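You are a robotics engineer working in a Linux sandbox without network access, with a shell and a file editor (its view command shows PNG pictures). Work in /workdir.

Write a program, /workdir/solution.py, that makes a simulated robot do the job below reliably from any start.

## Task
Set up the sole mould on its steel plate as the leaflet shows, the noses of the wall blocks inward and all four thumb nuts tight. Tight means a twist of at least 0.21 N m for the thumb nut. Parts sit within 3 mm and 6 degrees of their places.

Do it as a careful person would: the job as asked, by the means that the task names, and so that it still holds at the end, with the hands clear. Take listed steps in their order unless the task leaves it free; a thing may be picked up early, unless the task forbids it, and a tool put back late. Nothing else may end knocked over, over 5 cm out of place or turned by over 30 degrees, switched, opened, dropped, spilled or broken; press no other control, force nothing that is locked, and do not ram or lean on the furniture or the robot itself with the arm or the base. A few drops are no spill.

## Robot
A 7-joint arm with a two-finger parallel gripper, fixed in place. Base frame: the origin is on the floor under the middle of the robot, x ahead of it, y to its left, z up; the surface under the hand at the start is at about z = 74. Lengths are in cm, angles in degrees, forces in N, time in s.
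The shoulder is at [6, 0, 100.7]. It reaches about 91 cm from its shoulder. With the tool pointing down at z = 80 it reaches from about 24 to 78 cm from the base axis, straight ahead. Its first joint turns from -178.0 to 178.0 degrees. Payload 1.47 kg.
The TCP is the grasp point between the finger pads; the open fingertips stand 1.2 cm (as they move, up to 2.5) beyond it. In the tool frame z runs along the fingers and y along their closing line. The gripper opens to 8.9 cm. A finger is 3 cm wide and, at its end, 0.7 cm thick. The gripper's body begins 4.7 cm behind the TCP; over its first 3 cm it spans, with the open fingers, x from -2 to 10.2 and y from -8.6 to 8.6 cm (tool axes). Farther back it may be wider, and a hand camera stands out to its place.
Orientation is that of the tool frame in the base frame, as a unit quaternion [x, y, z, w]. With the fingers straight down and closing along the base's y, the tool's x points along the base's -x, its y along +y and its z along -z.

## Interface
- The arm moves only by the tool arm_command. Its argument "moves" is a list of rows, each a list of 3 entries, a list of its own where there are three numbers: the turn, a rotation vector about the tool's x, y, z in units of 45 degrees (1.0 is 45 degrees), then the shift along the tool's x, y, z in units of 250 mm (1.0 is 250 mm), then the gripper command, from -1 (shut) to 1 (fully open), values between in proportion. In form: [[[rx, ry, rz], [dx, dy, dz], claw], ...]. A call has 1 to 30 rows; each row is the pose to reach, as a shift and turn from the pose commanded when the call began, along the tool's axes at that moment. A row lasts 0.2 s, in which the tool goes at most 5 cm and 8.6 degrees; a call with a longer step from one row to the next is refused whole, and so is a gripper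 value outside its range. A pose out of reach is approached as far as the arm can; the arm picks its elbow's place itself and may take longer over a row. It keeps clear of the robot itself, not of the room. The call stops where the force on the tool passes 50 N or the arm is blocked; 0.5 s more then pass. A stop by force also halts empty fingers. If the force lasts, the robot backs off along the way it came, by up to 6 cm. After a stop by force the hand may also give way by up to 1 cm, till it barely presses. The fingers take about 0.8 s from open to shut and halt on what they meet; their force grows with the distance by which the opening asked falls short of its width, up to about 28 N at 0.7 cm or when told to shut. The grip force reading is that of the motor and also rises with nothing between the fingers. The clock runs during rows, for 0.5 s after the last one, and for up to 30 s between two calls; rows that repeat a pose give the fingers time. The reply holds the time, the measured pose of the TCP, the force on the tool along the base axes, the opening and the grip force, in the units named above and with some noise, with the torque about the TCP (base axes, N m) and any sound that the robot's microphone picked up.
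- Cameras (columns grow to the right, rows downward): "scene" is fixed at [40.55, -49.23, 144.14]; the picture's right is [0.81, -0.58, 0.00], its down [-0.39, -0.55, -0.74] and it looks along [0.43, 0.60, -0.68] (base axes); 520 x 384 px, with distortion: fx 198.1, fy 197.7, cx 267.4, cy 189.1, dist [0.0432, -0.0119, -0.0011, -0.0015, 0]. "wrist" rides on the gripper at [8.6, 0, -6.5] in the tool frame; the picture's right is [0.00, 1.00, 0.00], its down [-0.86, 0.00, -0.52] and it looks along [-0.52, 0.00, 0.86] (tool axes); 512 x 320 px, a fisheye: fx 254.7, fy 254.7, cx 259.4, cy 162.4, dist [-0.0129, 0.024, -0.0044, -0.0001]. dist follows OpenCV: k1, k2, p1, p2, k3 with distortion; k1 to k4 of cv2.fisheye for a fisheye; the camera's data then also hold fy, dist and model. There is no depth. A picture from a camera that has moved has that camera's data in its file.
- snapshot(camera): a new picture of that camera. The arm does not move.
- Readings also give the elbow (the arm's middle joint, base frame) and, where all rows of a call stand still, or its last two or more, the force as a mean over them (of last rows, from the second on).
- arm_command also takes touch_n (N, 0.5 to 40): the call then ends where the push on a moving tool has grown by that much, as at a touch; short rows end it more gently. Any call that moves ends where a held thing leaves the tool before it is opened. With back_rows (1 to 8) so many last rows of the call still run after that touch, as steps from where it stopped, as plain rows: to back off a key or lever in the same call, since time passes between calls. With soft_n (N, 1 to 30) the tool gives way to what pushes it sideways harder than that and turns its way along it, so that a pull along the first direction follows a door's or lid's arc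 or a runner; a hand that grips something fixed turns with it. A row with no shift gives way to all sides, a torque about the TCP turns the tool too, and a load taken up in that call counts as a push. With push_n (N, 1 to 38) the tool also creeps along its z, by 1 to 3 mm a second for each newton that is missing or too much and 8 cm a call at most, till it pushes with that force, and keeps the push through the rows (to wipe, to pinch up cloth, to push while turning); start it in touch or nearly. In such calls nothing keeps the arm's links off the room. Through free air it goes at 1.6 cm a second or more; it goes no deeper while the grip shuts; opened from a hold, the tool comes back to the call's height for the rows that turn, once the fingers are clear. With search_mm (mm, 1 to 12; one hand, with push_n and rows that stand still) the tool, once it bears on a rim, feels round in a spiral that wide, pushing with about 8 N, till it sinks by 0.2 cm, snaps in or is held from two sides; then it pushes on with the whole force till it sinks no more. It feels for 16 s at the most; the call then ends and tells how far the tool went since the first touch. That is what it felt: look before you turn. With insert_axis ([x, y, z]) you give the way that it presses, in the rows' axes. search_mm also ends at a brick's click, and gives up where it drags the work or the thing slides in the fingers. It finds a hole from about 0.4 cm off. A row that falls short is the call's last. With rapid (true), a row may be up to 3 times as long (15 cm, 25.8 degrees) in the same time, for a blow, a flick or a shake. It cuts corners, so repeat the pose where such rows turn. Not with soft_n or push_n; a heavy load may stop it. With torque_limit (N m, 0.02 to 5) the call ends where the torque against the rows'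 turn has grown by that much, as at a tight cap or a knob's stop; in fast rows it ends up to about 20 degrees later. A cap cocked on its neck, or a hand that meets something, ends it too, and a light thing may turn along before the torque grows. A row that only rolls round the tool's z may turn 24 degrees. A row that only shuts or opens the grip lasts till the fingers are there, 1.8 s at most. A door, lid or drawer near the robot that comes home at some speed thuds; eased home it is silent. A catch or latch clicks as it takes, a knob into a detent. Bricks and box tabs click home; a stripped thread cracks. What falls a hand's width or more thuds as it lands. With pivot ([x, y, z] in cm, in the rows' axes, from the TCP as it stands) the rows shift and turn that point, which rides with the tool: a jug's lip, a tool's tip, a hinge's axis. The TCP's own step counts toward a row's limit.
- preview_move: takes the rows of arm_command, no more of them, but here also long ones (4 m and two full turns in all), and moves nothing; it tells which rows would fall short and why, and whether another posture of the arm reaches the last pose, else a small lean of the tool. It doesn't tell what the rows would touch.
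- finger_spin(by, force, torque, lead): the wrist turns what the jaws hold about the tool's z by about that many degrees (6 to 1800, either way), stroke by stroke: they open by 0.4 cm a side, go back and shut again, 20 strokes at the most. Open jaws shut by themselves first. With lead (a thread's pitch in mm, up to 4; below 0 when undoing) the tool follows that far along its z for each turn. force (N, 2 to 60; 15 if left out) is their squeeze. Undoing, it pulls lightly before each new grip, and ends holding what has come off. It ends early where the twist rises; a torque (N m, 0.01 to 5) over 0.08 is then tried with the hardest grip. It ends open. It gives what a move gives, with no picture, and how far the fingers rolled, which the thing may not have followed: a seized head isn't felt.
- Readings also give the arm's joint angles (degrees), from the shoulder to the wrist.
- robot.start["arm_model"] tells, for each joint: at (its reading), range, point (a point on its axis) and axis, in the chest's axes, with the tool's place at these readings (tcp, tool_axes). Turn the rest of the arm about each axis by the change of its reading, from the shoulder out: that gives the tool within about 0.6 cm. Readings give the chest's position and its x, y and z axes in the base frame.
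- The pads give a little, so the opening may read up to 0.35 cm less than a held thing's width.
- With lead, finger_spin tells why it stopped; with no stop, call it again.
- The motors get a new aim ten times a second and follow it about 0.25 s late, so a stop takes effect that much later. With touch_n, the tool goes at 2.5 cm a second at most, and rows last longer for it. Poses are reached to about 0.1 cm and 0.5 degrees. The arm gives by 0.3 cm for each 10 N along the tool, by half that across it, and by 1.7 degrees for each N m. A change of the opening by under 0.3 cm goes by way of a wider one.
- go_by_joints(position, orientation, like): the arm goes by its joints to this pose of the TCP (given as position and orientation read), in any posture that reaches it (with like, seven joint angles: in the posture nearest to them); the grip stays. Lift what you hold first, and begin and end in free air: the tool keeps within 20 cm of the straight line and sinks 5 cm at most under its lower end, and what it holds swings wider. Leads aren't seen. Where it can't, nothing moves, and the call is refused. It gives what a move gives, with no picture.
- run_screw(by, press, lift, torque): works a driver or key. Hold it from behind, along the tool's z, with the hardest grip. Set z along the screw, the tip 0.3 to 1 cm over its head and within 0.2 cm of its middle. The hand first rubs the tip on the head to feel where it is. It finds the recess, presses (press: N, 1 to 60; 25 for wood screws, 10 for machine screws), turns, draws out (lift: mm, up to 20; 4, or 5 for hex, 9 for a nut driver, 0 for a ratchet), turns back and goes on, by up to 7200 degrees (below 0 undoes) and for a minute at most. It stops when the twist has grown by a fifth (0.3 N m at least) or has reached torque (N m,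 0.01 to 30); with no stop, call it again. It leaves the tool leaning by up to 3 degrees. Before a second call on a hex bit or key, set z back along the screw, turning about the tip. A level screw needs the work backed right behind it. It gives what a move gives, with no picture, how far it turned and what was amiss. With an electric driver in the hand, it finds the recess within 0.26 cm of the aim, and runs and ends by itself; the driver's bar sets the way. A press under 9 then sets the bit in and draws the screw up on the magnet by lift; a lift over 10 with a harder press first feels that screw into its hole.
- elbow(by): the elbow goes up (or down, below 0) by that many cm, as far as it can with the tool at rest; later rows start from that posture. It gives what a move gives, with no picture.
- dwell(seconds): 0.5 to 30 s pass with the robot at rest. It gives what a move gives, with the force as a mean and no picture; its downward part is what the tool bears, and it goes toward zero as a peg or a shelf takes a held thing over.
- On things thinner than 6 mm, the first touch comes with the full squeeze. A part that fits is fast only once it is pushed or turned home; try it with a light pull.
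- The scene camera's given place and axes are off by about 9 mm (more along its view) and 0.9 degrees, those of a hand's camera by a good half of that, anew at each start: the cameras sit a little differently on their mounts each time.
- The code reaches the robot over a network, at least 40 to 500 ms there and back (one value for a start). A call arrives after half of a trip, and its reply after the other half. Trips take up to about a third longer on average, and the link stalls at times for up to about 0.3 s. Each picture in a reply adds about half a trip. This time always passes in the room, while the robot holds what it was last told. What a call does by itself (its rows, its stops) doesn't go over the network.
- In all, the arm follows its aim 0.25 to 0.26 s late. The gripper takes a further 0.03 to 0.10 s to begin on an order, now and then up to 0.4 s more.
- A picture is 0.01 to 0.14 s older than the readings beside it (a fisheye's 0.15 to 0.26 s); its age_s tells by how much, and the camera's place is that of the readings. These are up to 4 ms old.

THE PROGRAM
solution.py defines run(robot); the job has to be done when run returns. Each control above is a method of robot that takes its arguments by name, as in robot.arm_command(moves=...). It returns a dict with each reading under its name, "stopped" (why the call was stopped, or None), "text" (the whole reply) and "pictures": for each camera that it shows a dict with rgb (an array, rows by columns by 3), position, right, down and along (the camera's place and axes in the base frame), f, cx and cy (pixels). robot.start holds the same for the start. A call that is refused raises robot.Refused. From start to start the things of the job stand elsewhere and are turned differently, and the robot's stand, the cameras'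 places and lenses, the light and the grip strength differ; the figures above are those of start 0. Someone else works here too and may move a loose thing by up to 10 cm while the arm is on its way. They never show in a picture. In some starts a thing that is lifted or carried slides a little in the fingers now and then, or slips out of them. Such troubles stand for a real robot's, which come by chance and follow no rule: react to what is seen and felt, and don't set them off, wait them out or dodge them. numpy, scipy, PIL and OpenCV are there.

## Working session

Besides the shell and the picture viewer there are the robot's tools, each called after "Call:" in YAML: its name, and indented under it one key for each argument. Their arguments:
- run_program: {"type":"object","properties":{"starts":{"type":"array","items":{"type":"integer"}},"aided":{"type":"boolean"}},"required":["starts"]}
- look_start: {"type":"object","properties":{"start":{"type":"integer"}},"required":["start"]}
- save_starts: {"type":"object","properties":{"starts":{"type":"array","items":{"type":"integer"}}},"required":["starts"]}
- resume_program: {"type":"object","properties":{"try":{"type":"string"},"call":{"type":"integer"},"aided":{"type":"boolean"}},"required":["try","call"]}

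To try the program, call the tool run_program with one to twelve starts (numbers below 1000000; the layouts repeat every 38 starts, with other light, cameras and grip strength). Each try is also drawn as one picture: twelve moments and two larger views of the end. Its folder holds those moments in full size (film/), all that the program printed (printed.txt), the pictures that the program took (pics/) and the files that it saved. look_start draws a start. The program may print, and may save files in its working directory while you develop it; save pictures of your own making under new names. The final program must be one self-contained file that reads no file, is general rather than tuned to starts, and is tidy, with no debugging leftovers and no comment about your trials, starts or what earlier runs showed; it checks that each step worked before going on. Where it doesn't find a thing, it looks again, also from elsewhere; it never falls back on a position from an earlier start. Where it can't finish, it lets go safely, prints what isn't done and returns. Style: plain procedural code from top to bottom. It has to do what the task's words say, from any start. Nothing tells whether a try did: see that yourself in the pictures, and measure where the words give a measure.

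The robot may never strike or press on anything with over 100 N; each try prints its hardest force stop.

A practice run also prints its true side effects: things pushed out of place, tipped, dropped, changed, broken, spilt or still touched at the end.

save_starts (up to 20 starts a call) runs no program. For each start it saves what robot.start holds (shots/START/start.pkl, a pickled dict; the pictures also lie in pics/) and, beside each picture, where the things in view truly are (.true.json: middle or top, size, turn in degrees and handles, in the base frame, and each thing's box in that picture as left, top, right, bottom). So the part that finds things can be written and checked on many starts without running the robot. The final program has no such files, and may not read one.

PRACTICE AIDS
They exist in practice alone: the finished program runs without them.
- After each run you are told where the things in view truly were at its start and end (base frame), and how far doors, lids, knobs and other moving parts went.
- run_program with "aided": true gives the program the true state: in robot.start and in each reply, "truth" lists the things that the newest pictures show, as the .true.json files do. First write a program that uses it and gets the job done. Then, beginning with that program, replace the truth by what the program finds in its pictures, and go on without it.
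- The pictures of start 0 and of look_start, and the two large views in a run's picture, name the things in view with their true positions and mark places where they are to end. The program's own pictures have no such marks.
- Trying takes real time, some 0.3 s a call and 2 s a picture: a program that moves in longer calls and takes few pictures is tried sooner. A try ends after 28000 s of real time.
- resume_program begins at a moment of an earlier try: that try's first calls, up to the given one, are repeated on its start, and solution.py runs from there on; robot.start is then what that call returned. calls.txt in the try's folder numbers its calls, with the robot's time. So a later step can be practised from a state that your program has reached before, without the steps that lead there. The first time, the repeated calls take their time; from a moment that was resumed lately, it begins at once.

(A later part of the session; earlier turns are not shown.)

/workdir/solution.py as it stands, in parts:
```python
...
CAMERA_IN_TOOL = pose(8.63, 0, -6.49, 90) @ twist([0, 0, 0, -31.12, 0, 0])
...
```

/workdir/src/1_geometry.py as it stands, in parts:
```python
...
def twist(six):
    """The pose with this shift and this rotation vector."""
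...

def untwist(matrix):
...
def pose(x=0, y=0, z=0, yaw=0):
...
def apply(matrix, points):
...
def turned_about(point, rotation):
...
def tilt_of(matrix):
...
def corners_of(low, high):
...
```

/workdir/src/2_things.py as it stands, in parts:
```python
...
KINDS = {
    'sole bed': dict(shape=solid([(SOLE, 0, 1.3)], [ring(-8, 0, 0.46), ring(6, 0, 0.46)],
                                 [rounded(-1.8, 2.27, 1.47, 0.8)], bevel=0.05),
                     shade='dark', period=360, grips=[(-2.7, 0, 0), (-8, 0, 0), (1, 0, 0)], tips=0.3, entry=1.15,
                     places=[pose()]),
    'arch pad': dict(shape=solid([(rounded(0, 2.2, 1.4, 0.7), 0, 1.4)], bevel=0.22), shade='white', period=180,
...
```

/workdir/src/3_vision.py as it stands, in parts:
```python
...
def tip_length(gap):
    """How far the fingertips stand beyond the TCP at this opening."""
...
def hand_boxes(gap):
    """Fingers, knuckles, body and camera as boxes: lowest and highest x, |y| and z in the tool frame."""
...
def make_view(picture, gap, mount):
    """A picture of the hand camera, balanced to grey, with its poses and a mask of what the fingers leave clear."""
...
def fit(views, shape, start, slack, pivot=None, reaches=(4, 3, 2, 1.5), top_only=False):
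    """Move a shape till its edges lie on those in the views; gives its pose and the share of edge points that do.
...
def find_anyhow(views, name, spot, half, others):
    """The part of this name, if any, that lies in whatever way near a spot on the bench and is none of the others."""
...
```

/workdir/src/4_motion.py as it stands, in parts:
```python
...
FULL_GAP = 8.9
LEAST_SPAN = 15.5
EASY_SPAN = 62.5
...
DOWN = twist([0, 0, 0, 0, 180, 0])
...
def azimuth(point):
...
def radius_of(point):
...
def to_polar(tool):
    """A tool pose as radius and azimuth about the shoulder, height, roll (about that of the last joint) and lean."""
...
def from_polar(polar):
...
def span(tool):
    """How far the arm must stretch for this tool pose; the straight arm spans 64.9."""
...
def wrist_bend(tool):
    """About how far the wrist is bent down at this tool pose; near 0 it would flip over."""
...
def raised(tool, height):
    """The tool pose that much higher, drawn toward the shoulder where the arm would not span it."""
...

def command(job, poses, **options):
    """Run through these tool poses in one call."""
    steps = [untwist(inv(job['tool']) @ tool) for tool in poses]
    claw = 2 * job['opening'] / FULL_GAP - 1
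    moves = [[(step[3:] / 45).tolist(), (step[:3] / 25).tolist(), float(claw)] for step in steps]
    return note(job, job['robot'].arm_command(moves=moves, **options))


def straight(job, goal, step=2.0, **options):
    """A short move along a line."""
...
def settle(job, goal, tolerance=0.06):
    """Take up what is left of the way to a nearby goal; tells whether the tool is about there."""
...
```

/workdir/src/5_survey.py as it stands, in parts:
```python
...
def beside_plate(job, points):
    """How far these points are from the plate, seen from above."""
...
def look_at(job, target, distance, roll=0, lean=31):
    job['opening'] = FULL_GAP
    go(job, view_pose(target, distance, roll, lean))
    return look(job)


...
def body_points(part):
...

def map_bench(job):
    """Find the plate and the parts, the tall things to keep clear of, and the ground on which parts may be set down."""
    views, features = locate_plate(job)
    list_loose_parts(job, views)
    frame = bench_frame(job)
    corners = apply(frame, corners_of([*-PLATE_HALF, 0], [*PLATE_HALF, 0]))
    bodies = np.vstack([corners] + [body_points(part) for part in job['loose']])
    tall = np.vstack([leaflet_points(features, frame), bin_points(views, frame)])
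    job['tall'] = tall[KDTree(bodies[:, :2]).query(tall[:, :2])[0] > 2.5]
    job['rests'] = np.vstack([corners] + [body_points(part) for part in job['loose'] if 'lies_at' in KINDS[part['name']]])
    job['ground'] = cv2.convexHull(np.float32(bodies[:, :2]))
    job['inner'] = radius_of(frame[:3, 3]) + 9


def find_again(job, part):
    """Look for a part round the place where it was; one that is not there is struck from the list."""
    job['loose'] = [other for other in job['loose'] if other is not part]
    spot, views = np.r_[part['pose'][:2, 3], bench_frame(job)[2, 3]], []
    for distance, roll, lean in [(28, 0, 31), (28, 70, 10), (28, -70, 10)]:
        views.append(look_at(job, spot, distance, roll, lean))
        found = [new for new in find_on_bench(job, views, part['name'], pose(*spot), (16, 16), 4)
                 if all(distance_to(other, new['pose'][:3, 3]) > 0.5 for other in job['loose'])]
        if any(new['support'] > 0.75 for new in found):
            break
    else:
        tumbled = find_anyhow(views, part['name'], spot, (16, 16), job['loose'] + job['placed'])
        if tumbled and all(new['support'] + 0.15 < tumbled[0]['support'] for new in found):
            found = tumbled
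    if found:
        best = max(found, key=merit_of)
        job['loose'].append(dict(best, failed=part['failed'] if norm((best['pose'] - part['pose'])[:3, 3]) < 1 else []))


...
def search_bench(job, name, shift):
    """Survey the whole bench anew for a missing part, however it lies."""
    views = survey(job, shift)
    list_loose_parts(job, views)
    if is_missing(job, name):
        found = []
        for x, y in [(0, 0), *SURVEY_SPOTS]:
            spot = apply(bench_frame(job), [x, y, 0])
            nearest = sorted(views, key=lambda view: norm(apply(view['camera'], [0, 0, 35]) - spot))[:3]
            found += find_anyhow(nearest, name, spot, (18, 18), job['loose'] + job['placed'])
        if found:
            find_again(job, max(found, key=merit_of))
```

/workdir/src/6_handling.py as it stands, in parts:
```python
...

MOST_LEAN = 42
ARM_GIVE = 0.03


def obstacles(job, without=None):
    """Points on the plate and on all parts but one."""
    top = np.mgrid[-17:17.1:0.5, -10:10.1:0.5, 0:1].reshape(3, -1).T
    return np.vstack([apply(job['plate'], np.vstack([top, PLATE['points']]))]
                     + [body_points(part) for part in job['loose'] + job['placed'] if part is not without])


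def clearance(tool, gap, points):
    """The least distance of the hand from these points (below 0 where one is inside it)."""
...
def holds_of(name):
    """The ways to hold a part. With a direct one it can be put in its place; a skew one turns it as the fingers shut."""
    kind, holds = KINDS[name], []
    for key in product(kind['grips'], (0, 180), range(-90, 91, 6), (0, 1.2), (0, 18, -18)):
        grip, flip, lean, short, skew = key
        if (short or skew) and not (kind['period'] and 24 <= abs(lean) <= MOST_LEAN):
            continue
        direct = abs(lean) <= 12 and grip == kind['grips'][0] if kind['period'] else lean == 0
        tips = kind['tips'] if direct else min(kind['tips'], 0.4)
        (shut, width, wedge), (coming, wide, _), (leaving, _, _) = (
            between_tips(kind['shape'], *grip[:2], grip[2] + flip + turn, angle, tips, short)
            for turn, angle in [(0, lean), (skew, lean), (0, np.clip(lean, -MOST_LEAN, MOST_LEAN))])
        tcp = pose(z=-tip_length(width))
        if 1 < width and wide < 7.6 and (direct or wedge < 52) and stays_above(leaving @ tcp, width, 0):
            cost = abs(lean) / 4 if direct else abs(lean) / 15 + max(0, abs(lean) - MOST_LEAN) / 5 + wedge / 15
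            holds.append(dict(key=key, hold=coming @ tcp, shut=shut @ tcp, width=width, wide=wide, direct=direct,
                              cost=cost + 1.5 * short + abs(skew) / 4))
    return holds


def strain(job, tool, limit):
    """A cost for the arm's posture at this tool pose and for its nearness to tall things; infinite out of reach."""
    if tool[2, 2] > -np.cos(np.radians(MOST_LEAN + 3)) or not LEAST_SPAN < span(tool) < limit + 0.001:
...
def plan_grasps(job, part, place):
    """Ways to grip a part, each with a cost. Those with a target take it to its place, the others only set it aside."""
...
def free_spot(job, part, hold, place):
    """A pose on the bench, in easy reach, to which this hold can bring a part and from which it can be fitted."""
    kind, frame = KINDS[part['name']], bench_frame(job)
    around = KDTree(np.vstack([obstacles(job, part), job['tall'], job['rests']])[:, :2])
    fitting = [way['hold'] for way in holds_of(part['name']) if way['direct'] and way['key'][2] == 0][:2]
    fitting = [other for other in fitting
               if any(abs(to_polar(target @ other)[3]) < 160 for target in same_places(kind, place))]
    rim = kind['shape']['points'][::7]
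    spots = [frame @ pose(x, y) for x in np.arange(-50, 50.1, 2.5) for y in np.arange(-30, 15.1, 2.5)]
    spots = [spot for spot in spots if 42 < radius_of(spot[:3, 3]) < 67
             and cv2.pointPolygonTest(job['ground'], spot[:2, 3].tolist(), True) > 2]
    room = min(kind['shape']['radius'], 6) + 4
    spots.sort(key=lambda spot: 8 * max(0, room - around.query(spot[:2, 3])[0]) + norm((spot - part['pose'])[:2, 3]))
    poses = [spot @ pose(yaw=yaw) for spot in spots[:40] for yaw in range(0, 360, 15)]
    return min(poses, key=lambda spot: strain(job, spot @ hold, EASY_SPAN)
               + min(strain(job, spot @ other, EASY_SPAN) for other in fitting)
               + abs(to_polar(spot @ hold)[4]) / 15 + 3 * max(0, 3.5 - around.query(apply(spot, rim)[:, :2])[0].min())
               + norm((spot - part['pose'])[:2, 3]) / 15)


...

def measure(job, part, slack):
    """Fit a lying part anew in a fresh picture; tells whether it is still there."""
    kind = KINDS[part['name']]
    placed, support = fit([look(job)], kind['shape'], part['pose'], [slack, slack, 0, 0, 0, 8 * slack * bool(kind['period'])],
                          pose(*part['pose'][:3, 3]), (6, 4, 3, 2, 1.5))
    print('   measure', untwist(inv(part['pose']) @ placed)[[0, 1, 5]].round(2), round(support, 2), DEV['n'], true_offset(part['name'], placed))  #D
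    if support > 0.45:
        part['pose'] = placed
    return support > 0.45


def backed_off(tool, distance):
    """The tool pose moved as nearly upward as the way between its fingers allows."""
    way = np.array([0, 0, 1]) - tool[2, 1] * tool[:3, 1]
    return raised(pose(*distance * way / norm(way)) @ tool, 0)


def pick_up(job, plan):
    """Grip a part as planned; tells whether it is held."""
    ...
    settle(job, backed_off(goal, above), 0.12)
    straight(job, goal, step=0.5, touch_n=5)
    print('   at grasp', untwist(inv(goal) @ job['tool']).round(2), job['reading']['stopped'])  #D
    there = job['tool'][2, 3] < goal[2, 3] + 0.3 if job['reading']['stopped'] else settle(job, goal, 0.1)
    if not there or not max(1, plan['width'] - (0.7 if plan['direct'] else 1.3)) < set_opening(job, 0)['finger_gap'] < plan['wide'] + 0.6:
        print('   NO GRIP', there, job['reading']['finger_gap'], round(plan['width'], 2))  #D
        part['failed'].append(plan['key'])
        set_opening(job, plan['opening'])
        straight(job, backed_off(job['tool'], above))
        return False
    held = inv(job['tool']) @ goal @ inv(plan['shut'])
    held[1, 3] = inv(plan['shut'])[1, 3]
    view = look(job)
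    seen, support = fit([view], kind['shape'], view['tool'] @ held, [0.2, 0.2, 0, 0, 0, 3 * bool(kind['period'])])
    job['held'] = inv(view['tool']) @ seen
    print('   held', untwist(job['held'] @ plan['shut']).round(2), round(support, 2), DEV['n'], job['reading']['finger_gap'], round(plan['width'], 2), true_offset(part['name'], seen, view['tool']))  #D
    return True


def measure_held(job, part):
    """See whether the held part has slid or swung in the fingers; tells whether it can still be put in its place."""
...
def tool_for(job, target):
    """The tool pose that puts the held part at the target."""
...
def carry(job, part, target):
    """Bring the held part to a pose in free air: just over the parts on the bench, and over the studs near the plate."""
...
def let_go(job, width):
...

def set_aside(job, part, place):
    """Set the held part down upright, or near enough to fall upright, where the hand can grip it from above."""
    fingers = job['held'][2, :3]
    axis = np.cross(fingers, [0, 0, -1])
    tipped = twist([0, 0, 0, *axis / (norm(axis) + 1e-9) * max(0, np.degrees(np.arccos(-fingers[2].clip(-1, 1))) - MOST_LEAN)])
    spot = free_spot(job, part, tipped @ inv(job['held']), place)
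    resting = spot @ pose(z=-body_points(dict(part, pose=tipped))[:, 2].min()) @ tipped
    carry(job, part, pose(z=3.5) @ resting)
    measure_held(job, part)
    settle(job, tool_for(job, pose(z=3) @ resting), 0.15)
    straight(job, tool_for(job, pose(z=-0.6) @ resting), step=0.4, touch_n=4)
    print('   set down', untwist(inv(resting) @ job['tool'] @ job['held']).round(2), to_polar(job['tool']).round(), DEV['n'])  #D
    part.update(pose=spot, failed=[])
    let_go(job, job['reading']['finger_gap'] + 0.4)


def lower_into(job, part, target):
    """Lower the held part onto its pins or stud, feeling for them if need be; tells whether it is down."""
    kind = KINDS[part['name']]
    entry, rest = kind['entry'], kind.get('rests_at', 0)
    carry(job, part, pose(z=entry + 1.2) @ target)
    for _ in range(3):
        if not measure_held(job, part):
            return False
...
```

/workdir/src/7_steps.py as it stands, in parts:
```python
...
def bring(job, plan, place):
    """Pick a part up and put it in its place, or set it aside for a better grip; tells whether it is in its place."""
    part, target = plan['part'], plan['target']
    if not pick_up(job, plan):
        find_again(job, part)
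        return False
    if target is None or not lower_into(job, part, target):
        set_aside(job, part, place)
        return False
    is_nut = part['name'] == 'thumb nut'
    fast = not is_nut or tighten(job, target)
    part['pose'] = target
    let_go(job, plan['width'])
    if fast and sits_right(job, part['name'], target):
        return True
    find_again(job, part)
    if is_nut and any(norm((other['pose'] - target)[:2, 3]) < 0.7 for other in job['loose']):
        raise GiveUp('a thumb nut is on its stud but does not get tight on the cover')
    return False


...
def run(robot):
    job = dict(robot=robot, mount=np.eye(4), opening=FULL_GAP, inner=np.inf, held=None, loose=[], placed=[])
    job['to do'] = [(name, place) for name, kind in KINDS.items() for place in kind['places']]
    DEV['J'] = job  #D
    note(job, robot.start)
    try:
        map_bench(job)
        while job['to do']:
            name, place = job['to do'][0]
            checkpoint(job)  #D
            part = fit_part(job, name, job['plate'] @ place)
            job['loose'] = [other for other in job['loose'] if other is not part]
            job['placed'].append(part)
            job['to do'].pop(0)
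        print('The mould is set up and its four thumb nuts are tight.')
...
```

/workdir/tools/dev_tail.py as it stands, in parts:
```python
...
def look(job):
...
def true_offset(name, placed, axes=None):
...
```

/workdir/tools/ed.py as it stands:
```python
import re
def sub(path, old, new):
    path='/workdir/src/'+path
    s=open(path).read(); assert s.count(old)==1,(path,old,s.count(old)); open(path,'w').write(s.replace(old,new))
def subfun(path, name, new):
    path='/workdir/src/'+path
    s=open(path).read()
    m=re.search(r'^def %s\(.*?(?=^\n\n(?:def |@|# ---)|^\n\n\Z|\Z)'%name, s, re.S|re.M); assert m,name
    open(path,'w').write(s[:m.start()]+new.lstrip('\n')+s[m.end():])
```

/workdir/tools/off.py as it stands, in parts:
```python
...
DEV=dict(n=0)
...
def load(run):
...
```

```bash
cd /workdir && python3 - <<'E'
exec(open('/workdir/tools/ed.py').read())
# rests as known things
sub('5_survey.py','''    job['rests'] = np.vstack([corners] + [body_points(part) for part in job['loose'] if 'lies_at' in KINDS[part['name']]])
''','''    job['rests'] = [dict(part, pose=pose(z=frame[2, 3] - part['pose'][2, 3]) @ part['pose'])
                    for part in job['loose'] if part['name'] == 'slotted cover']
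''')
sub('5_survey.py','''(16, 16), job['loose'] + job['placed'])''','''(16, 16), known_things(job))''')
sub('5_survey.py','''(18, 18), job['loose'] + job['placed'])''','''(18, 18), known_things(job))''')
sub('5_survey.py','''def map_bench(''','''def known_things(job):
    """The loose and the fitted parts, and the wooden rests on which the covers lay."""
    return job['loose'] + job['placed'] + job['rests']


def map_bench(''')
sub('6_handling.py','''for part in job['loose'] + job['placed'] if part is not without])''','''for part in known_things(job) if part is not without])''')
sub('6_handling.py','''[obstacles(job, part), job['tall'], job['rests']]''','''[obstacles(job, part), job['tall']]''')
sub('6_handling.py','"""Points on the plate and on all parts but one."""','"""Points on the plate and on all known things but one."""')

# holds that turn a nut over
sub('6_handling.py','''MOST_LEAN = 42
''','''MOST_LEAN = 42
# Holds for a nut that stands on its rim or lies on its head: x and z between the fingertips, lean and cost.
TURNING_HOLDS = [(-0.3, 1.1, 60, 4), (-0.5, 1.0, 78, 7), (-0.94, 0.2, 138, 4), (0, 1.05, 174, 9)]
''')
sub('6_handling.py','''        if (short or skew) and not (kind['period'] and 24 <= abs(lean) <= MOST_LEAN):
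            continue
''','''        if (short or skew) and not (kind['period'] and 24 <= abs(lean) <= MOST_LEAN) or abs(lean) > MOST_LEAN and not kind['period']:
            continue
''')
sub('6_handling.py','''                              cost=cost + 1.5 * short + abs(skew) / 4))
''','''                              cost=cost + 1.5 * short + abs(skew) / 4))
    for yaw, flip, (x, z, lean, cost) in product(range(0, 360, 15), (0, 180), [] if kind['period'] else TURNING_HOLDS):
        width = 2 * kind['shape']['radius']
        hold = pose(yaw=yaw) @ twist([x, 0, z, 0, lean, 0]) @ DOWN @ pose(z=-tip_length(width), yaw=flip)
        holds.append(dict(key=((0, 0, yaw), flip, lean), hold=hold, shut=hold, width=width, wide=width, direct=False, cost=cost))
''')
subfun('6_handling.py','measure','''
def measure(job, part, slack):
    """Fit a lying part anew in a fresh picture, or seek it if it is gone; tells whether it lies as was thought."""
    kind, view, starts = KINDS[part['name']], look(job), [part['pose']]
    if part['name'] == 'thumb nut':
        stays = 0.75 if tilt_of(part['pose']) < 0.01 else 0.975
        starts.append(part['pose'] @ turned_about([0, 0, stays], [180, 0, 0]))
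    fits = [fit([view], kind['shape'], start, [slack, slack, 0, 0, 0, 8 * slack * bool(kind['period'])],
                pose(*start[:3, 3]), (6, 4, 3, 2, 1.5)) for start in starts]
    placed, support = max(fits, key=lambda result: result[1])
    print('   measure', untwist(inv(part['pose']) @ placed)[[0, 1, 5]].round(2), [round(float(f[1]), 2) for f in fits], DEV['n'], true_offset(part['name'], placed))  #D
    if support < 0.45:
        find_again(job, part)
        return False
    part['pose'] = placed
    return placed is fits[0][0]
''')
sub('6_handling.py','''        straight(job, backed_off(job['tool'], above))
        return False
''','''        straight(job, backed_off(job['tool'], above))
        find_again(job, part)
        return False
''')
sub('7_steps.py','''    if not pick_up(job, plan):
        find_again(job, part)
        return False
''','''    if not pick_up(job, plan):
        return False
''')
subfun('6_handling.py','set_aside','''
def set_aside(job, part, place):
    """Set the held part down in easy reach, as nearly upright as this hold lets it lie."""
    fingers = job['held'][2, :3]
    axis = np.cross(fingers, [0, 0, -1])
    axis /= norm(axis) + 1e-9
    tip = max(0, np.degrees(np.arccos(-fingers[2].clip(-1, 1))) - MOST_LEAN)

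    def tipped(angle):
        turned = twist([0, 0, 0, *axis * angle])
        return pose(z=-body_points(dict(part, pose=turned))[:, 2].min()) @ turned

    let_go_at, comes_to = (tip, 0) if tip < 70 else (tip, 90) if tip < 110 else (180, 180)
    spot = free_spot(job, part, tipped(let_go_at) @ inv(job['held']), place)
    resting = spot @ tipped(let_go_at)
    carry(job, part, pose(z=3.5) @ resting)
    measure_held(job, part)
    settle(job, tool_for(job, pose(z=3) @ resting), 0.15)
    straight(job, tool_for(job, pose(z=-0.6) @ resting), step=0.4, touch_n=4)
    print('   set down', untwist(inv(resting) @ job['tool'] @ job['held']).round(2), round(let_go_at), to_polar(job['tool']).round(), DEV['n'])  #D
    part.update(pose=spot @ tipped(comes_to), failed=[])
    let_go(job, job['reading']['finger_gap'] + 0.4)
''')
sub('7_steps.py',"held=None, loose=[], placed=[])","held=None, loose=[], placed=[], rests=[],\n               tall=np.zeros((0, 3)))")
E
cat > tmp/t26.py <<'E'
exec(open('/workdir/tools/off.py').read())
D=pickle.load(open('runs/016_start12/dev.pkl','rb')); J=D['points'][435]
J['rests']=[dict(p,pose=pose(z=74-p['pose'][2,3])@p['pose']) for p in D['points'][min(D['points'])]['loose'] if p['name']=='slotted cover']
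place=J['plate']@J['to do'][0][1]
nut=[p for p in J['loose'] if p['pose'][1,3]>30][0]
print(len(holds_of('thumb nut')), KINDS['thumb nut']['shape']['radius'])
for P in [pose(17.2,41.8,74)@turned_about((0,0,.75),(180,0,0))]+[pose(17.2,41.8,74+1.35,y)@twist([0,0,0,90,0,0])@pose(yaw=y/7) for y in (0,50,100,200,290)]+[pose(41,28.3,80.5)@DOWN]:
    nut['pose']=P; t=time.time(); pl=sorted(plan_grasps(J,nut,place),key=lambda p:p['cost'])
    print(len(pl),round(time.time()-t,1),[(p['key'],round(p['cost'],1),to_polar(P@p['hold']).round().tolist()) for p in pl[:2]])
    held=inv(pl[0]['hold']); fingers=held[2,:3]; axis=np.cross(fingers,[0,0,-1]); axis/=norm(axis)
    tip=max(0,np.degrees(np.arccos(-fingers[2]))-42); T=twist([0,0,0,*axis*tip]); T=pose(z=-body_points(dict(nut,pose=T))[:,2].min())@T
    t=time.time(); s=free_spot(J,nut,T@inv(held),place); tool=s@T@inv(held)
    low=[apply(tool, corners_of(lo * [1, 0, 1] - hi * [0, 1, 0], hi))[:, 2].min()-74 for lo, hi in hand_boxes(2.7)]
    print('    tip',round(tip),s[:3,3].round(1),to_polar(tool).round(),np.round(low,1),round(time.time()-t,1))
V={v['n']:dict(make_view(v['picture'],v['gap'],J['mount']),n=v['n']) for v in D['views'] if 490<v['n']<565}
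for ns,spot in [((495,497,499),(41,28.3)),((505,508,510),(47.7,36.8))]:
    t=time.time(); r=find_anyhow([V[n] for n in ns],'thumb nut',np.r_[spot,74.],(16,16),J['placed']+J['rests']); print(time.time()-t,[x['pose'][2,2] for x in r])
E
python3 tmp/t26.py
```

```text
504 1.35
208 2.0 [(((0, 0, 30), 180, 138), np.float64(16.1), [43.0, 74.0, 77.0, -76.0, 41.0, -10.0]), (((0, 0, 180), 180, 138), np.float64(16.1), [43.0, 76.0, 77.0, 76.0, -41.0, -10.0])]
    tip 96 [16.9 41.2 74. ] [44. 75. 76.  0.  0. 42.] [-0.4  0.6  2.   2.9  3.9 -1.4] 9.1
5 0.1 [(((0, 0, 75), 180, 78), np.float64(23.2), [42.0, 74.0, 78.0, -15.0, 18.0, -7.0]), (((0, 0, 75), 180, 78), np.float64(24.8), [42.0, 73.0, 78.0, -15.0, 18.0, -7.0])]
    tip 36 [16.9 41.2 74. ] [44. 75. 77.  0.  0. 42.] [ 0.3  1.3  2.7  3.6  4.6 -0.7] 8.6
22 0.2 [(((0, 0, 75), 180, 60), np.float64(19.0), [43.0, 72.0, 78.0, -66.0, 31.0, -5.0]), (((0, 0, 75), 0, 60), np.float64(19.3), [43.0, 72.0, 78.0, 114.0, 31.0, -5.0])]
    tip 18 [16.9 41.2 74. ] [44. 75. 77.  0.  0. 42.] [ 0.5  1.5  2.9  3.8  4.9 -0.5] 6.9
42 0.3 [(((0, 0, 75), 0, 60), np.float64(16.2), [44.0, 72.0, 77.0, 62.0, 26.0, 15.0]), (((0, 0, 75), 180, 60), np.float64(16.5), [44.0, 72.0, 77.0, -118.0, 26.0, 15.0])]
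    tip 18 [16.9 41.2 74. ] [ 43.  76.  77. 136. -29.  30.] [0.2 1.2 2.6 3.5 4.6 6.6] 8.1
41 0.6 [(((0, 0, 60), 0, 60), np.float64(16.3), [45.0, 77.0, 77.0, -33.0, -18.0, 24.0]), (((0, 0, 60), 180, 60), np.float64(17.2), [45.0, 77.0, 77.0, 147.0, -18.0, 24.0])]
    tip 18 [16.9 41.2 74. ] [ 43.  76.  77. 136. -29.  30.] [0.2 1.2 2.6 3.5 4.6 6.6] 9.0
20 0.4 [(((0, 0, 60), 180, 60), np.float64(19.6), [42.0, 78.0, 78.0, 55.0, -31.0, -7.0]), (((0, 0, 60), 180, 78), np.float64(21.0), [43.0, 77.0, 77.0, 56.0, -16.0, 3.0])]
    tip 18 [16.9 41.2 74. ] [44. 75. 77.  0.  0. 42.] [ 0.5  1.5  2.9  3.8  4.9 -0.5] 8.8
280 15.4 [(((0, 0, 75), 0, 138), np.float64(16.0), [45.0, 40.0, 82.0, -65.0, -38.0, 18.0]), (((0, 0, 30), 180, 138), np.float64(16.0), [45.0, 40.0, 82.0, 70.0, -39.0, -14.0])]
    tip 96 [46.9 11.1 74. ] [ 44.  17.  76. 137. -29.  31.] [-0.5  0.6  2.   2.8  3.9  5.9] 8.0
   ANYHOW thumb nut [ 41.1  28.3  78.5   3.4  -3.9 125.6] tilt 4 [(0.48, 0.79), (0.48, 0.78), (0.47, 0.79), (0.47, 0.78), (0.48, 0.78), (0.49, 0.78), (0.47, 0.78), (0.0, 0.65)] 5
9.231379270553589 [np.float64(0.9973019490126308)]
   ANYHOW thumb nut [41.1 28.3 78.6  2.1  3.  -1. ] tilt 4 [(0.57, 0.73), (0.56, 0.73), (0.56, 0.78), (0.56, 0.77), (0.56, 0.71), (0.56, 0.72), (0.55, 0.74), (0.51, 0.67)] 2
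7.112820863723755 [np.float64(0.9978947886289126)]
```

```bash
cd /workdir && python3 - <<'E'
exec(open('/workdir/tools/ed.py').read())
sub('6_handling.py','''MOST_LEAN = 42
''','''MOST_LEAN = 42
MOST_LEAN_TO_CAMERA = 34
''')
sub('6_handling.py','''    tip = max(0, np.degrees(np.arccos(-fingers[2].clip(-1, 1))) - MOST_LEAN)
''','''    lean = MOST_LEAN if job['held'][0, 2] > 0 else MOST_LEAN_TO_CAMERA
    tip = max(0, np.degrees(np.arccos(-fingers[2].clip(-1, 1))) - lean)
''')
sub('6_handling.py',"if tip < 110 else (180, 180)","if tip < 115 else (180, 180)")
subfun('4_motion.py','view_pose','''
def view_pose(job, target, distance, roll, lean):
    """A tool pose, leaned outward as near to lean as suits the arm, from which the camera has the target in its middle."""
    tools = []
    for angle in sorted(range(-10, 70), key=lambda angle: abs(angle - lean)):
        tool = from_polar([radius_of(target), azimuth(target), 0, roll, 0, -angle])
        tool[:3, 3] += target - apply(tool @ CAMERA_IN_TOOL, [0, 0, distance])
        if LEAST_SPAN + 5 < span(tool) < EASY_SPAN and wrist_bend(tool) > 18 and clearance(tool, FULL_GAP, job['tall']) > 2:
            return tool
        tools.append(tool)
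    return min(tools, key=lambda tool: max(span(tool) - EASY_SPAN, LEAST_SPAN + 5 - span(tool), 18 - wrist_bend(tool)))
''')
sub('5_survey.py',"view_pose(target, distance, roll, lean)","view_pose(job, target, distance, roll, lean)")
s=open('/workdir/src/6_handling.py').read()
m=re.search(r'^def clearance\(.*?\n\n\n',s,re.S|re.M); open('/workdir/src/6_handling.py','w').write(s.replace(m[0],''))
sub('4_motion.py','def command(',m[0]+'def command(')
E
tail -c 300 src/4_motion.py | cat -A | tail -4 | cut -c1-80
cat > tools/inject.py <<'E'

RND = np.random.default_rng(); DEV['t0'] = time.time(); DEV['drops'] = {}
_carry = carry
def carry(job, part, target):
    step = len(job['to do']); start = job['tool'] @ job['held']
    p = DEV.get('p_nut', 0.75) if part['name'] == 'thumb nut' else DEV.get('p_other', 0.3)
    if time.time() - DEV['t0'] > 3000: raise SystemError('dev time')
    if step in DEV['drops'] or beside_plate(job, target[:3, 3]) > 0: return _carry(job, part, target)
    DEV['drops'][step] = 0
    if RND.random() > p or time.time() - DEV['t0'] > 2500: return _carry(job, part, target)
    way = (target - start)[:3, 3] * [1, 1, 0]
    mid = pose(*way * RND.uniform(0, 0.9)) @ start
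    mid = turned_about(mid[:3, 3], job['tool'][:3, 1] * RND.uniform(-30, 30) * min(1, 5 / KINDS[part['name']]['shape']['radius'])) @ mid
    pts = apply(mid, KINDS[part['name']]['shape']['points'])
    ahead = np.vstack([pts, pts + 8 * way / norm(way)])
    mid[2, 3] += job['plate'][2, 3] + np.interp(beside_plate(job, ahead).min(), (4, 10), (6.2, 3)) + RND.uniform(0, 1.5) - pts[:, 2].min()
    _carry(job, part, mid)
    held, job['held'] = job['held'], None
    job['opening'] = min(FULL_GAP, job['reading']['finger_gap'] + 1)
    v = RND.uniform(1, 3.5) * way / norm(way)
    command(job, [raised(pose(*v * k) @ job['tool'], 0) for k in (1, 2, 3, 3)])
    job['held'] = held
    print('INJECT', part['name'], DEV['n'])
    raise Slipped
E
cat > tmp/t27.py <<'E'
exec(open('/workdir/tools/off.py').read())
D=pickle.load(open('runs/016_start12/dev.pkl','rb')); J=D['points'][435]
J['rests']=[]
for t in [apply(J['plate'],[x,y,-1.4]) for x,y in [(0,0),(0,20),(0,-20),(20,22),(-20,22),(-20,-22)]]:
    print(t.round(), [ (to_polar(T:=view_pose(J,t,28,r,l)).round()[[0,2,5]].tolist(), round(clearance(T,8.9,J['tall']),1)) for r,l in [(0,31),(70,10),(-70,10)]])
E
python3 tmp/t27.py; ./build.sh && cat tools/inject.py >> solution.py
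```

```text
        tools.append(tool)$
    return min(tools, key=lambda tool: max(span(tool) - EASY_SPAN, LEAST_SPAN + 
$
$
[52. 27. 74.] [([51.0, 92.0, -26.0], np.float64(10.0)), ([53.0, 92.0, -10.0], np.float64(10.0)), ([53.0, 92.0, -10.0], np.float64(10.0))]
[66. 41. 74.] [([69.0, 92.0, -31.0], np.float64(5.9)), ([70.0, 91.0, -16.0], np.float64(2.3)), ([70.0, 91.0, -17.0], np.float64(2.0))]
[38. 13. 74.] [([33.0, 92.0, -22.0], np.float64(10.0)), ([34.0, 92.0, -10.0], np.float64(10.0)), ([34.0, 92.0, -10.0], np.float64(10.0))]
[82. 28. 74.] [([76.0, 92.0, -36.0], np.float64(2.0)), ([77.0, 91.0, -21.0], np.float64(3.8)), ([74.0, 90.0, -30.0], np.float64(0.8))]
[54. 57. 74.] [([70.0, 92.0, -31.0], np.float64(5.6)), ([71.0, 91.0, -18.0], np.float64(2.1)), ([73.0, 92.0, -11.0], np.float64(2.0))]
[23. 26. 74.] [([31.0, 92.0, -17.0], np.float64(10.0)), ([30.0, 92.0, -10.0], np.float64(10.0)), ([30.0, 92.0, -10.0], np.float64(10.0))]
1441 solution.py
```

Call:
run_program:
  starts: [40,41,45,48,49]
  aided: true

```text
start 40: the program ran to its end; ended at 1074 s after 493 calls; force stops 0; side effects: ml blue on the floor; picture: runs/017_start40/film.png
truly, at the start (base frame, cm): mould plate middle [47.9, 35.4, 77.1], turned 136.0 degrees; sole bed middle [39.6, 19.1, 74.6], turned 133.0 degrees; arch pad middle [51.6, 50.4, 74.7], turned -43.0 degrees; heel pad middle [11.5, 63.8, 75.4], turned 106.0 degrees; toe pad middle [83.3, 29.0, 75.4], turned 177.0 degrees; red wall block middle [87.9, 11.0, 75.4], turned -45.0 degrees; blue wall block middle [55.0, -0.4, 75.4], turned 30.0 degrees; green wall block middle [63.0, 6.5, 75.4], turned 54.0 degrees; slotted cover middle [62.3, 17.3, 75.4], turned 51.0 degrees; red wall block middle [27.2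, 31.6, 75.4], turned -178.0 degrees; blue wall block middle [31.7, 63.1, 75.4], turned -100.0 degrees; green wall block middle [17.3, 48.3, 75.4], turned 113.0 degrees; slotted cover middle [29.7, 49.8, 75.4], turned 49.0 degrees; thumb nut middle [0.2, 52.3, 74.7], turned 172.0 degrees; thumb nut middle [25.4, 54.5, 74.7], turned -136.0 degrees; thumb nut middle [75.9, 11.7, 74.7], turned 76.0 degrees
truly, at the end (base frame, cm): mould plate middle [47.9, 35.4, 77.1], turned 136.0 degrees; sole bed middle [47.9, 35.3, 76.0], turned 136.0 degrees; arch pad middle [49.1, 34.0, 76.6], turned -44.0 degrees; heel pad middle [56.3, 27.2, 76.8], turned 135.0 degrees; toe pad middle [39.4, 43.5, 76.8], turned 135.0 degrees; red wall block middle [55.4, 36.6, 76.8], turned -44.0 degrees; green wall block middle [63.0, 6.5, 75.4], turned 54.0 degrees; slotted cover middle [62.4, 17.2, 75.4], turned 51.0 degrees; red wall block middle [47.0, 27.7, 76.8], turned 135.0 degrees; blue wall block middle [43.7, 30.9, 76.8], turned 136.0 degrees; green wall block middle [17.3, 48.3, 75.4], turned 113.0 degrees; slotted cover middle [29.7, 49.8, 75.4], turned 49.0 degrees; thumb nut middle [25.4, 54.5, 74.7], turned -136.0 degrees; thumb nut middle [75.9, 11.7, 74.7], turned 76.0 degrees; thumb nut middle [67.8, -1.9, 74.7], turned 152.0 degrees; cover rest middle [62.4, 17.2, 74.5], turned 51.0 degrees
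Stopped: no blue wall block was found. Not fitted: blue wall block, green wall block, green wall block, slotted cover, slotted cover, thumb nut, thumb nut, thumb nut, thumb nut.
real 2743 s, cpu 1370 s, 493 calls

start 41: the program ran to its end; ended at 1579 s after 661 calls; force stops 0; side effects: none; picture: runs/017_start41/film.png
truly, at the start (base frame, cm): mould plate middle [50.6, 5.9, 77.1], turned -86.0 degrees; sole bed middle [33.1, 5.9, 74.6], turned 84.0 degrees; arch pad middle [27.4, 40.4, 74.7], turned -94.0 degrees; heel pad middle [50.7, 37.0, 75.4], turned -69.0 degrees; toe pad middle [73.0, -24.4, 75.4], turned -35.0 degrees; red wall block middle [35.3, -32.2, 75.4], turned 61.0 degrees; blue wall block middle [52.8, -34.5, 75.4], turned -110.0 degrees; green wall block middle [34.9, -13.9, 75.4], turned 8.0 degrees; slotted cover middle [40.8, -21.6, 75.4], turned 11.0 degrees; red wall block middle [45.8, 59.4, 75.4], turned 88.0 degrees; blue wall block middle [54.7, 49.8, 75.4], turned -60.0 degrees; green wall block middle [33.3, 23.7, 75.4], turned 50.0 degrees; slotted cover middle [51.8, 27.8, 75.4], turned 0.0 degrees; thumb nut middle [28.8, 34.8, 74.7], turned 93.0 degrees; thumb nut middle [38.8, 37.7, 74.7], turned 119.0 degrees; thumb nut middle [61.7, -38.4, 74.7], turned 72.0 degrees
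truly, at the end (base frame, cm): mould plate middle [50.6, 5.9, 77.1], turned -86.0 degrees; sole bed middle [50.6, 5.9, 76.0], turned -86.0 degrees; arch pad middle [50.5, 7.6, 76.6], turned 94.0 degrees; heel pad middle [49.8, 17.6, 76.8], turned -87.0 degrees; toe pad middle [51.3, -5.9, 76.8], turned -86.0 degrees; red wall block middle [56.4, 10.9, 76.8], turned -86.0 degrees; blue wall block middle [56.7, 6.3, 76.8], turned -86.0 degrees; green wall block middle [57.4, 1.7, 76.8], turned -86.0 degrees; slotted cover middle [43.6, 5.4, 78.6], turned 94.0 degrees; red wall block middle [44.1, 10.2, 76.8], turned 94.0 degrees; blue wall block middle [44.5, 5.5, 76.8], turned 94.0 degrees; green wall block middle [44.4, 0.9, 76.8], turned 94.0 degrees; slotted cover middle [57.6, 6.4, 78.6], turned 94.0 degrees; thumb nut middle [38.5, 30.7, 75.3], turned 62.0 degrees; thumb nut middle [57.0, 15.2, 79.8], turned 45.0 degrees; thumb nut middle [46.6, -21.0, 74.9], turned 172.0 degrees
Stopped: the thumb nut does not go into its place. Not fitted: thumb nut, thumb nut.
real 2167 s, cpu 462 s, 661 calls

start 45: the program ran to its end; ended at 672 s after 266 calls; force stops 0; side effects: none; picture: runs/017_start45/film.png
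truly, at the start (base frame, cm): mould plate middle [52.5, -8.2, 77.1], turned -95.0 degrees; sole bed middle [29.9, -6.4, 74.6], turned 88.0 degrees; arch pad middle [28.1, 15.5, 74.7], turned 77.0 degrees; heel pad middle [56.9, 43.6, 75.4], turned -137.0 degrees; toe pad middle [52.7, -48.2, 75.4], turned -53.0 degrees; red wall block middle [30.8, -48.9, 75.4], turned -50.0 degrees; blue wall block middle [41.9, -52.3, 75.4], turned -93.0 degrees; green wall block middle [63.4, -38.9, 75.4], turned -144.0 degrees; slotted cover middle [48.5, -29.9, 75.4], turned 0.0 degrees; red wall block middle [37.6, 18.4, 75.4], turned -46.0 degrees; blue wall block middle [38.2, 26.9, 75.4], turned 35.0 degrees; green wall block middle [27.6, 40.4, 75.4], turned 105.0 degrees; slotted cover middle [54.6, 18.7, 75.4], turned -29.0 degrees; thumb nut middle [39.3, 43.3, 74.7], turned -7.0 degrees; thumb nut middle [37.7, 11.8, 74.7], turned 178.0 degrees; thumb nut middle [30.1, -25.6, 74.7], turned 173.0 degrees
truly, at the end (base frame, cm): mould plate middle [52.5, -8.2, 77.1], turned -95.0 degrees; sole bed middle [52.4, -8.3, 76.0], turned -94.0 degrees; arch pad middle [52.6, -6.5, 76.6], turned -94.0 degrees; heel pad middle [53.4, 3.5, 76.8], turned -94.0 degrees; toe pad middle [51.4, -20.0, 76.8], turned -95.0 degrees; red wall block middle [30.8, -48.9, 75.4], turned -50.0 degrees; blue wall block middle [41.9, -52.3, 75.4], turned -93.0 degrees; slotted cover middle [48.5, -29.9, 75.4], turned 0.0 degrees; red wall block middle [41.4, 4.9, 76.0], turned -137.0 degrees; blue wall block middle [38.2, 26.9, 75.4], turned 35.0 degrees; green wall block middle [27.6, 40.4, 75.4], turned 105.0 degrees; slotted cover middle [54.6, 18.7, 75.4], turned -29.0 degrees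; thumb nut middle [39.3, 43.3, 74.7], turned -7.0 degrees; thumb nut middle [37.5, 10.8, 74.7], turned 175.0 degrees; thumb nut middle [30.1, -25.6, 74.7], turned 173.0 degrees; thumb nut middle [30.0, -34.9, 74.7], turned 13.0 degrees
Stopped: the red wall block cannot be gripped where it lies. Not fitted: red wall block, red wall block, blue wall block, blue wall block, green wall block, green wall block, slotted cover, slotted co
real 2114 s, cpu 994 s, 266 calls

start 48: the program ran to its end; ended at 771 s after 381 calls; force stops 0; side effects: none; picture: runs/017_start48/film.png
truly, at the start (base frame, cm): mould plate middle [42.5, 36.9, 77.1], turned -46.0 degrees; sole bed middle [33.0, 21.0, 74.6], turned 135.0 degrees; arch pad middle [17.8, 30.9, 74.7], turned -86.0 degrees; heel pad middle [25.1, 64.8, 75.4], turned 121.0 degrees; toe pad middle [74.5, 7.1, 75.4], turned -45.0 degrees; red wall block middle [56.2, 9.5, 75.4], turned -134.0 degrees; blue wall block middle [47.7, 1.9, 75.4], turned -8.0 degrees; green wall block middle [63.8, -3.2, 75.4], turned 80.0 degrees; slotted cover middle [64.6, 25.5, 75.4], turned 56.0 degrees; red wall block middle [14.0, 60.1, 75.4], turned 22.0 degrees; blue wall block middle [3.8, 50.9, 75.4], turned -118.0 degrees; green wall block middle [-4.5, 60.5, 75.4], turned -55.0 degrees; slotted cover middle [27.4, 53.6, 75.4], turned 51.0 degrees; thumb nut middle [19.8, 39.5, 74.7], turned 39.0 degrees; thumb nut middle [16.3, 43.5, 74.7], turned -111.0 degrees; thumb nut middle [51.4, -6.3, 74.7], turned 20.0 degrees
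truly, at the end (base frame, cm): mould plate middle [42.5, 36.9, 77.1], turned -46.0 degrees; sole bed middle [42.5, 37.0, 76.0], turned -46.0 degrees; arch pad middle [41.3, 38.3, 76.6], turned -45.0 degrees; heel pad middle [34.3, 45.4, 76.8], turned -45.0 degrees; toe pad middle [50.7, 28.5, 76.8], turned -46.0 degrees; red wall block middle [35.0, 35.9, 76.8], turned 134.0 degrees; blue wall block middle [46.9, 41.1, 76.8], turned -46.0 degrees; green wall block middle [50.4, 38.1, 76.8], turned -46.0 degrees; slotted cover middle [64.6, 25.5, 75.4], turned 56.0 degrees; red wall block middle [43.7, 44.4, 76.8], turned -45.0 degrees; blue wall block middle [38.2, 32.6, 76.8], turned 134.0 degrees; green wall block middle [21.9, 42.2, 76.6], turned -171.0 degrees; slotted cover middle [27.5, 53.8, 75.4], turned 52.0 degrees; thumb nut middle [19.8, 39.2, 74.7], turned 41.0 degrees; thumb nut middle [16.3, 43.5, 74.7], turned -111.0 degrees; thumb nut middle [51.4, -6.3, 74.7], turned 20.0 degrees
Stopped: the green wall block cannot be gripped where it lies. Not fitted: green wall block, slotted cover, slotted cover, thumb nut, thumb nut, thumb nut, thumb nut.
real 2145 s, cpu 945 s, 381 calls

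start 49: the program ran to its end; ended at 1424 s after 609 calls; force stops 0; side effects: none; picture: runs/017_start49/film.png
truly, at the start (base frame, cm): mould plate middle [49.3, 40.7, 77.1], turned -45.0 degrees; sole bed middle [33.5, 24.6, 74.6], turned 131.0 degrees; arch pad middle [15.8, 41.0, 74.7], turned -39.0 degrees; heel pad middle [27.0, 69.1, 75.4], turned -143.0 degrees; toe pad middle [82.3, 16.6, 75.4], turned 72.0 degrees; red wall block middle [68.6, 9.3, 75.4], turned 65.0 degrees; blue wall block middle [47.3, 8.5, 75.4], turned 147.0 degrees; green wall block middle [74.5, -4.1, 75.4], turned 19.0 degrees; slotted cover middle [61.2, 19.7, 75.4], turned 39.0 degrees; red wall block middle [19.2, 54.3, 75.4], turned -149.0 degrees; blue wall block middle [11.5, 70.1, 75.4], turned 9.0 degrees; green wall block middle [10.6, 46.0, 75.4], turned 95.0 degrees; slotted cover middle [28.2, 49.6, 75.4], turned 51.0 degrees; thumb nut middle [10.7, 56.0, 74.7], turned -91.0 degrees; thumb nut middle [3.3, 59.8, 74.7], turned -169.0 degrees; thumb nut middle [71.2, 32.7, 74.7], turned -166.0 degrees
truly, at the end (base frame, cm): mould plate middle [49.3, 40.7, 77.1], turned -45.0 degrees; sole bed middle [49.3, 40.7, 76.0], turned -45.0 degrees; arch pad middle [48.0, 41.9, 76.6], turned -45.0 degrees; heel pad middle [41.0, 49.0, 76.8], turned -46.0 degrees; toe pad middle [57.6, 32.3, 76.8], turned -45.0 degrees; red wall block middle [41.7, 39.7, 76.8], turned 135.0 degrees; blue wall block middle [53.7, 45.0, 76.8], turned -46.0 degrees; green wall block middle [57.1, 42.0, 76.8], turned -46.0 degrees; slotted cover middle [44.4, 35.8, 78.6], turned -45.0 degrees; red wall block middle [50.4, 48.3, 76.8], turned -45.0 degrees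; blue wall block middle [45.0, 36.4, 76.8], turned 135.0 degrees; green wall block middle [47.9, 32.9, 76.8], turned 134.0 degrees; slotted cover middle [54.3, 45.6, 78.6], turned -45.0 degrees; thumb nut middle [23.5, 65.7, 74.7], turned 132.0 degrees; thumb nut middle [48.1, 51.9, 79.8], turned 178.0 degrees; thumb nut middle [60.5, 39.4, 79.8], turned 161.0 degrees
Stopped: the thumb nut does not go into its place. Not fitted: thumb nut, thumb nut.
real 1988 s, cpu 409 s, 609 calls
```

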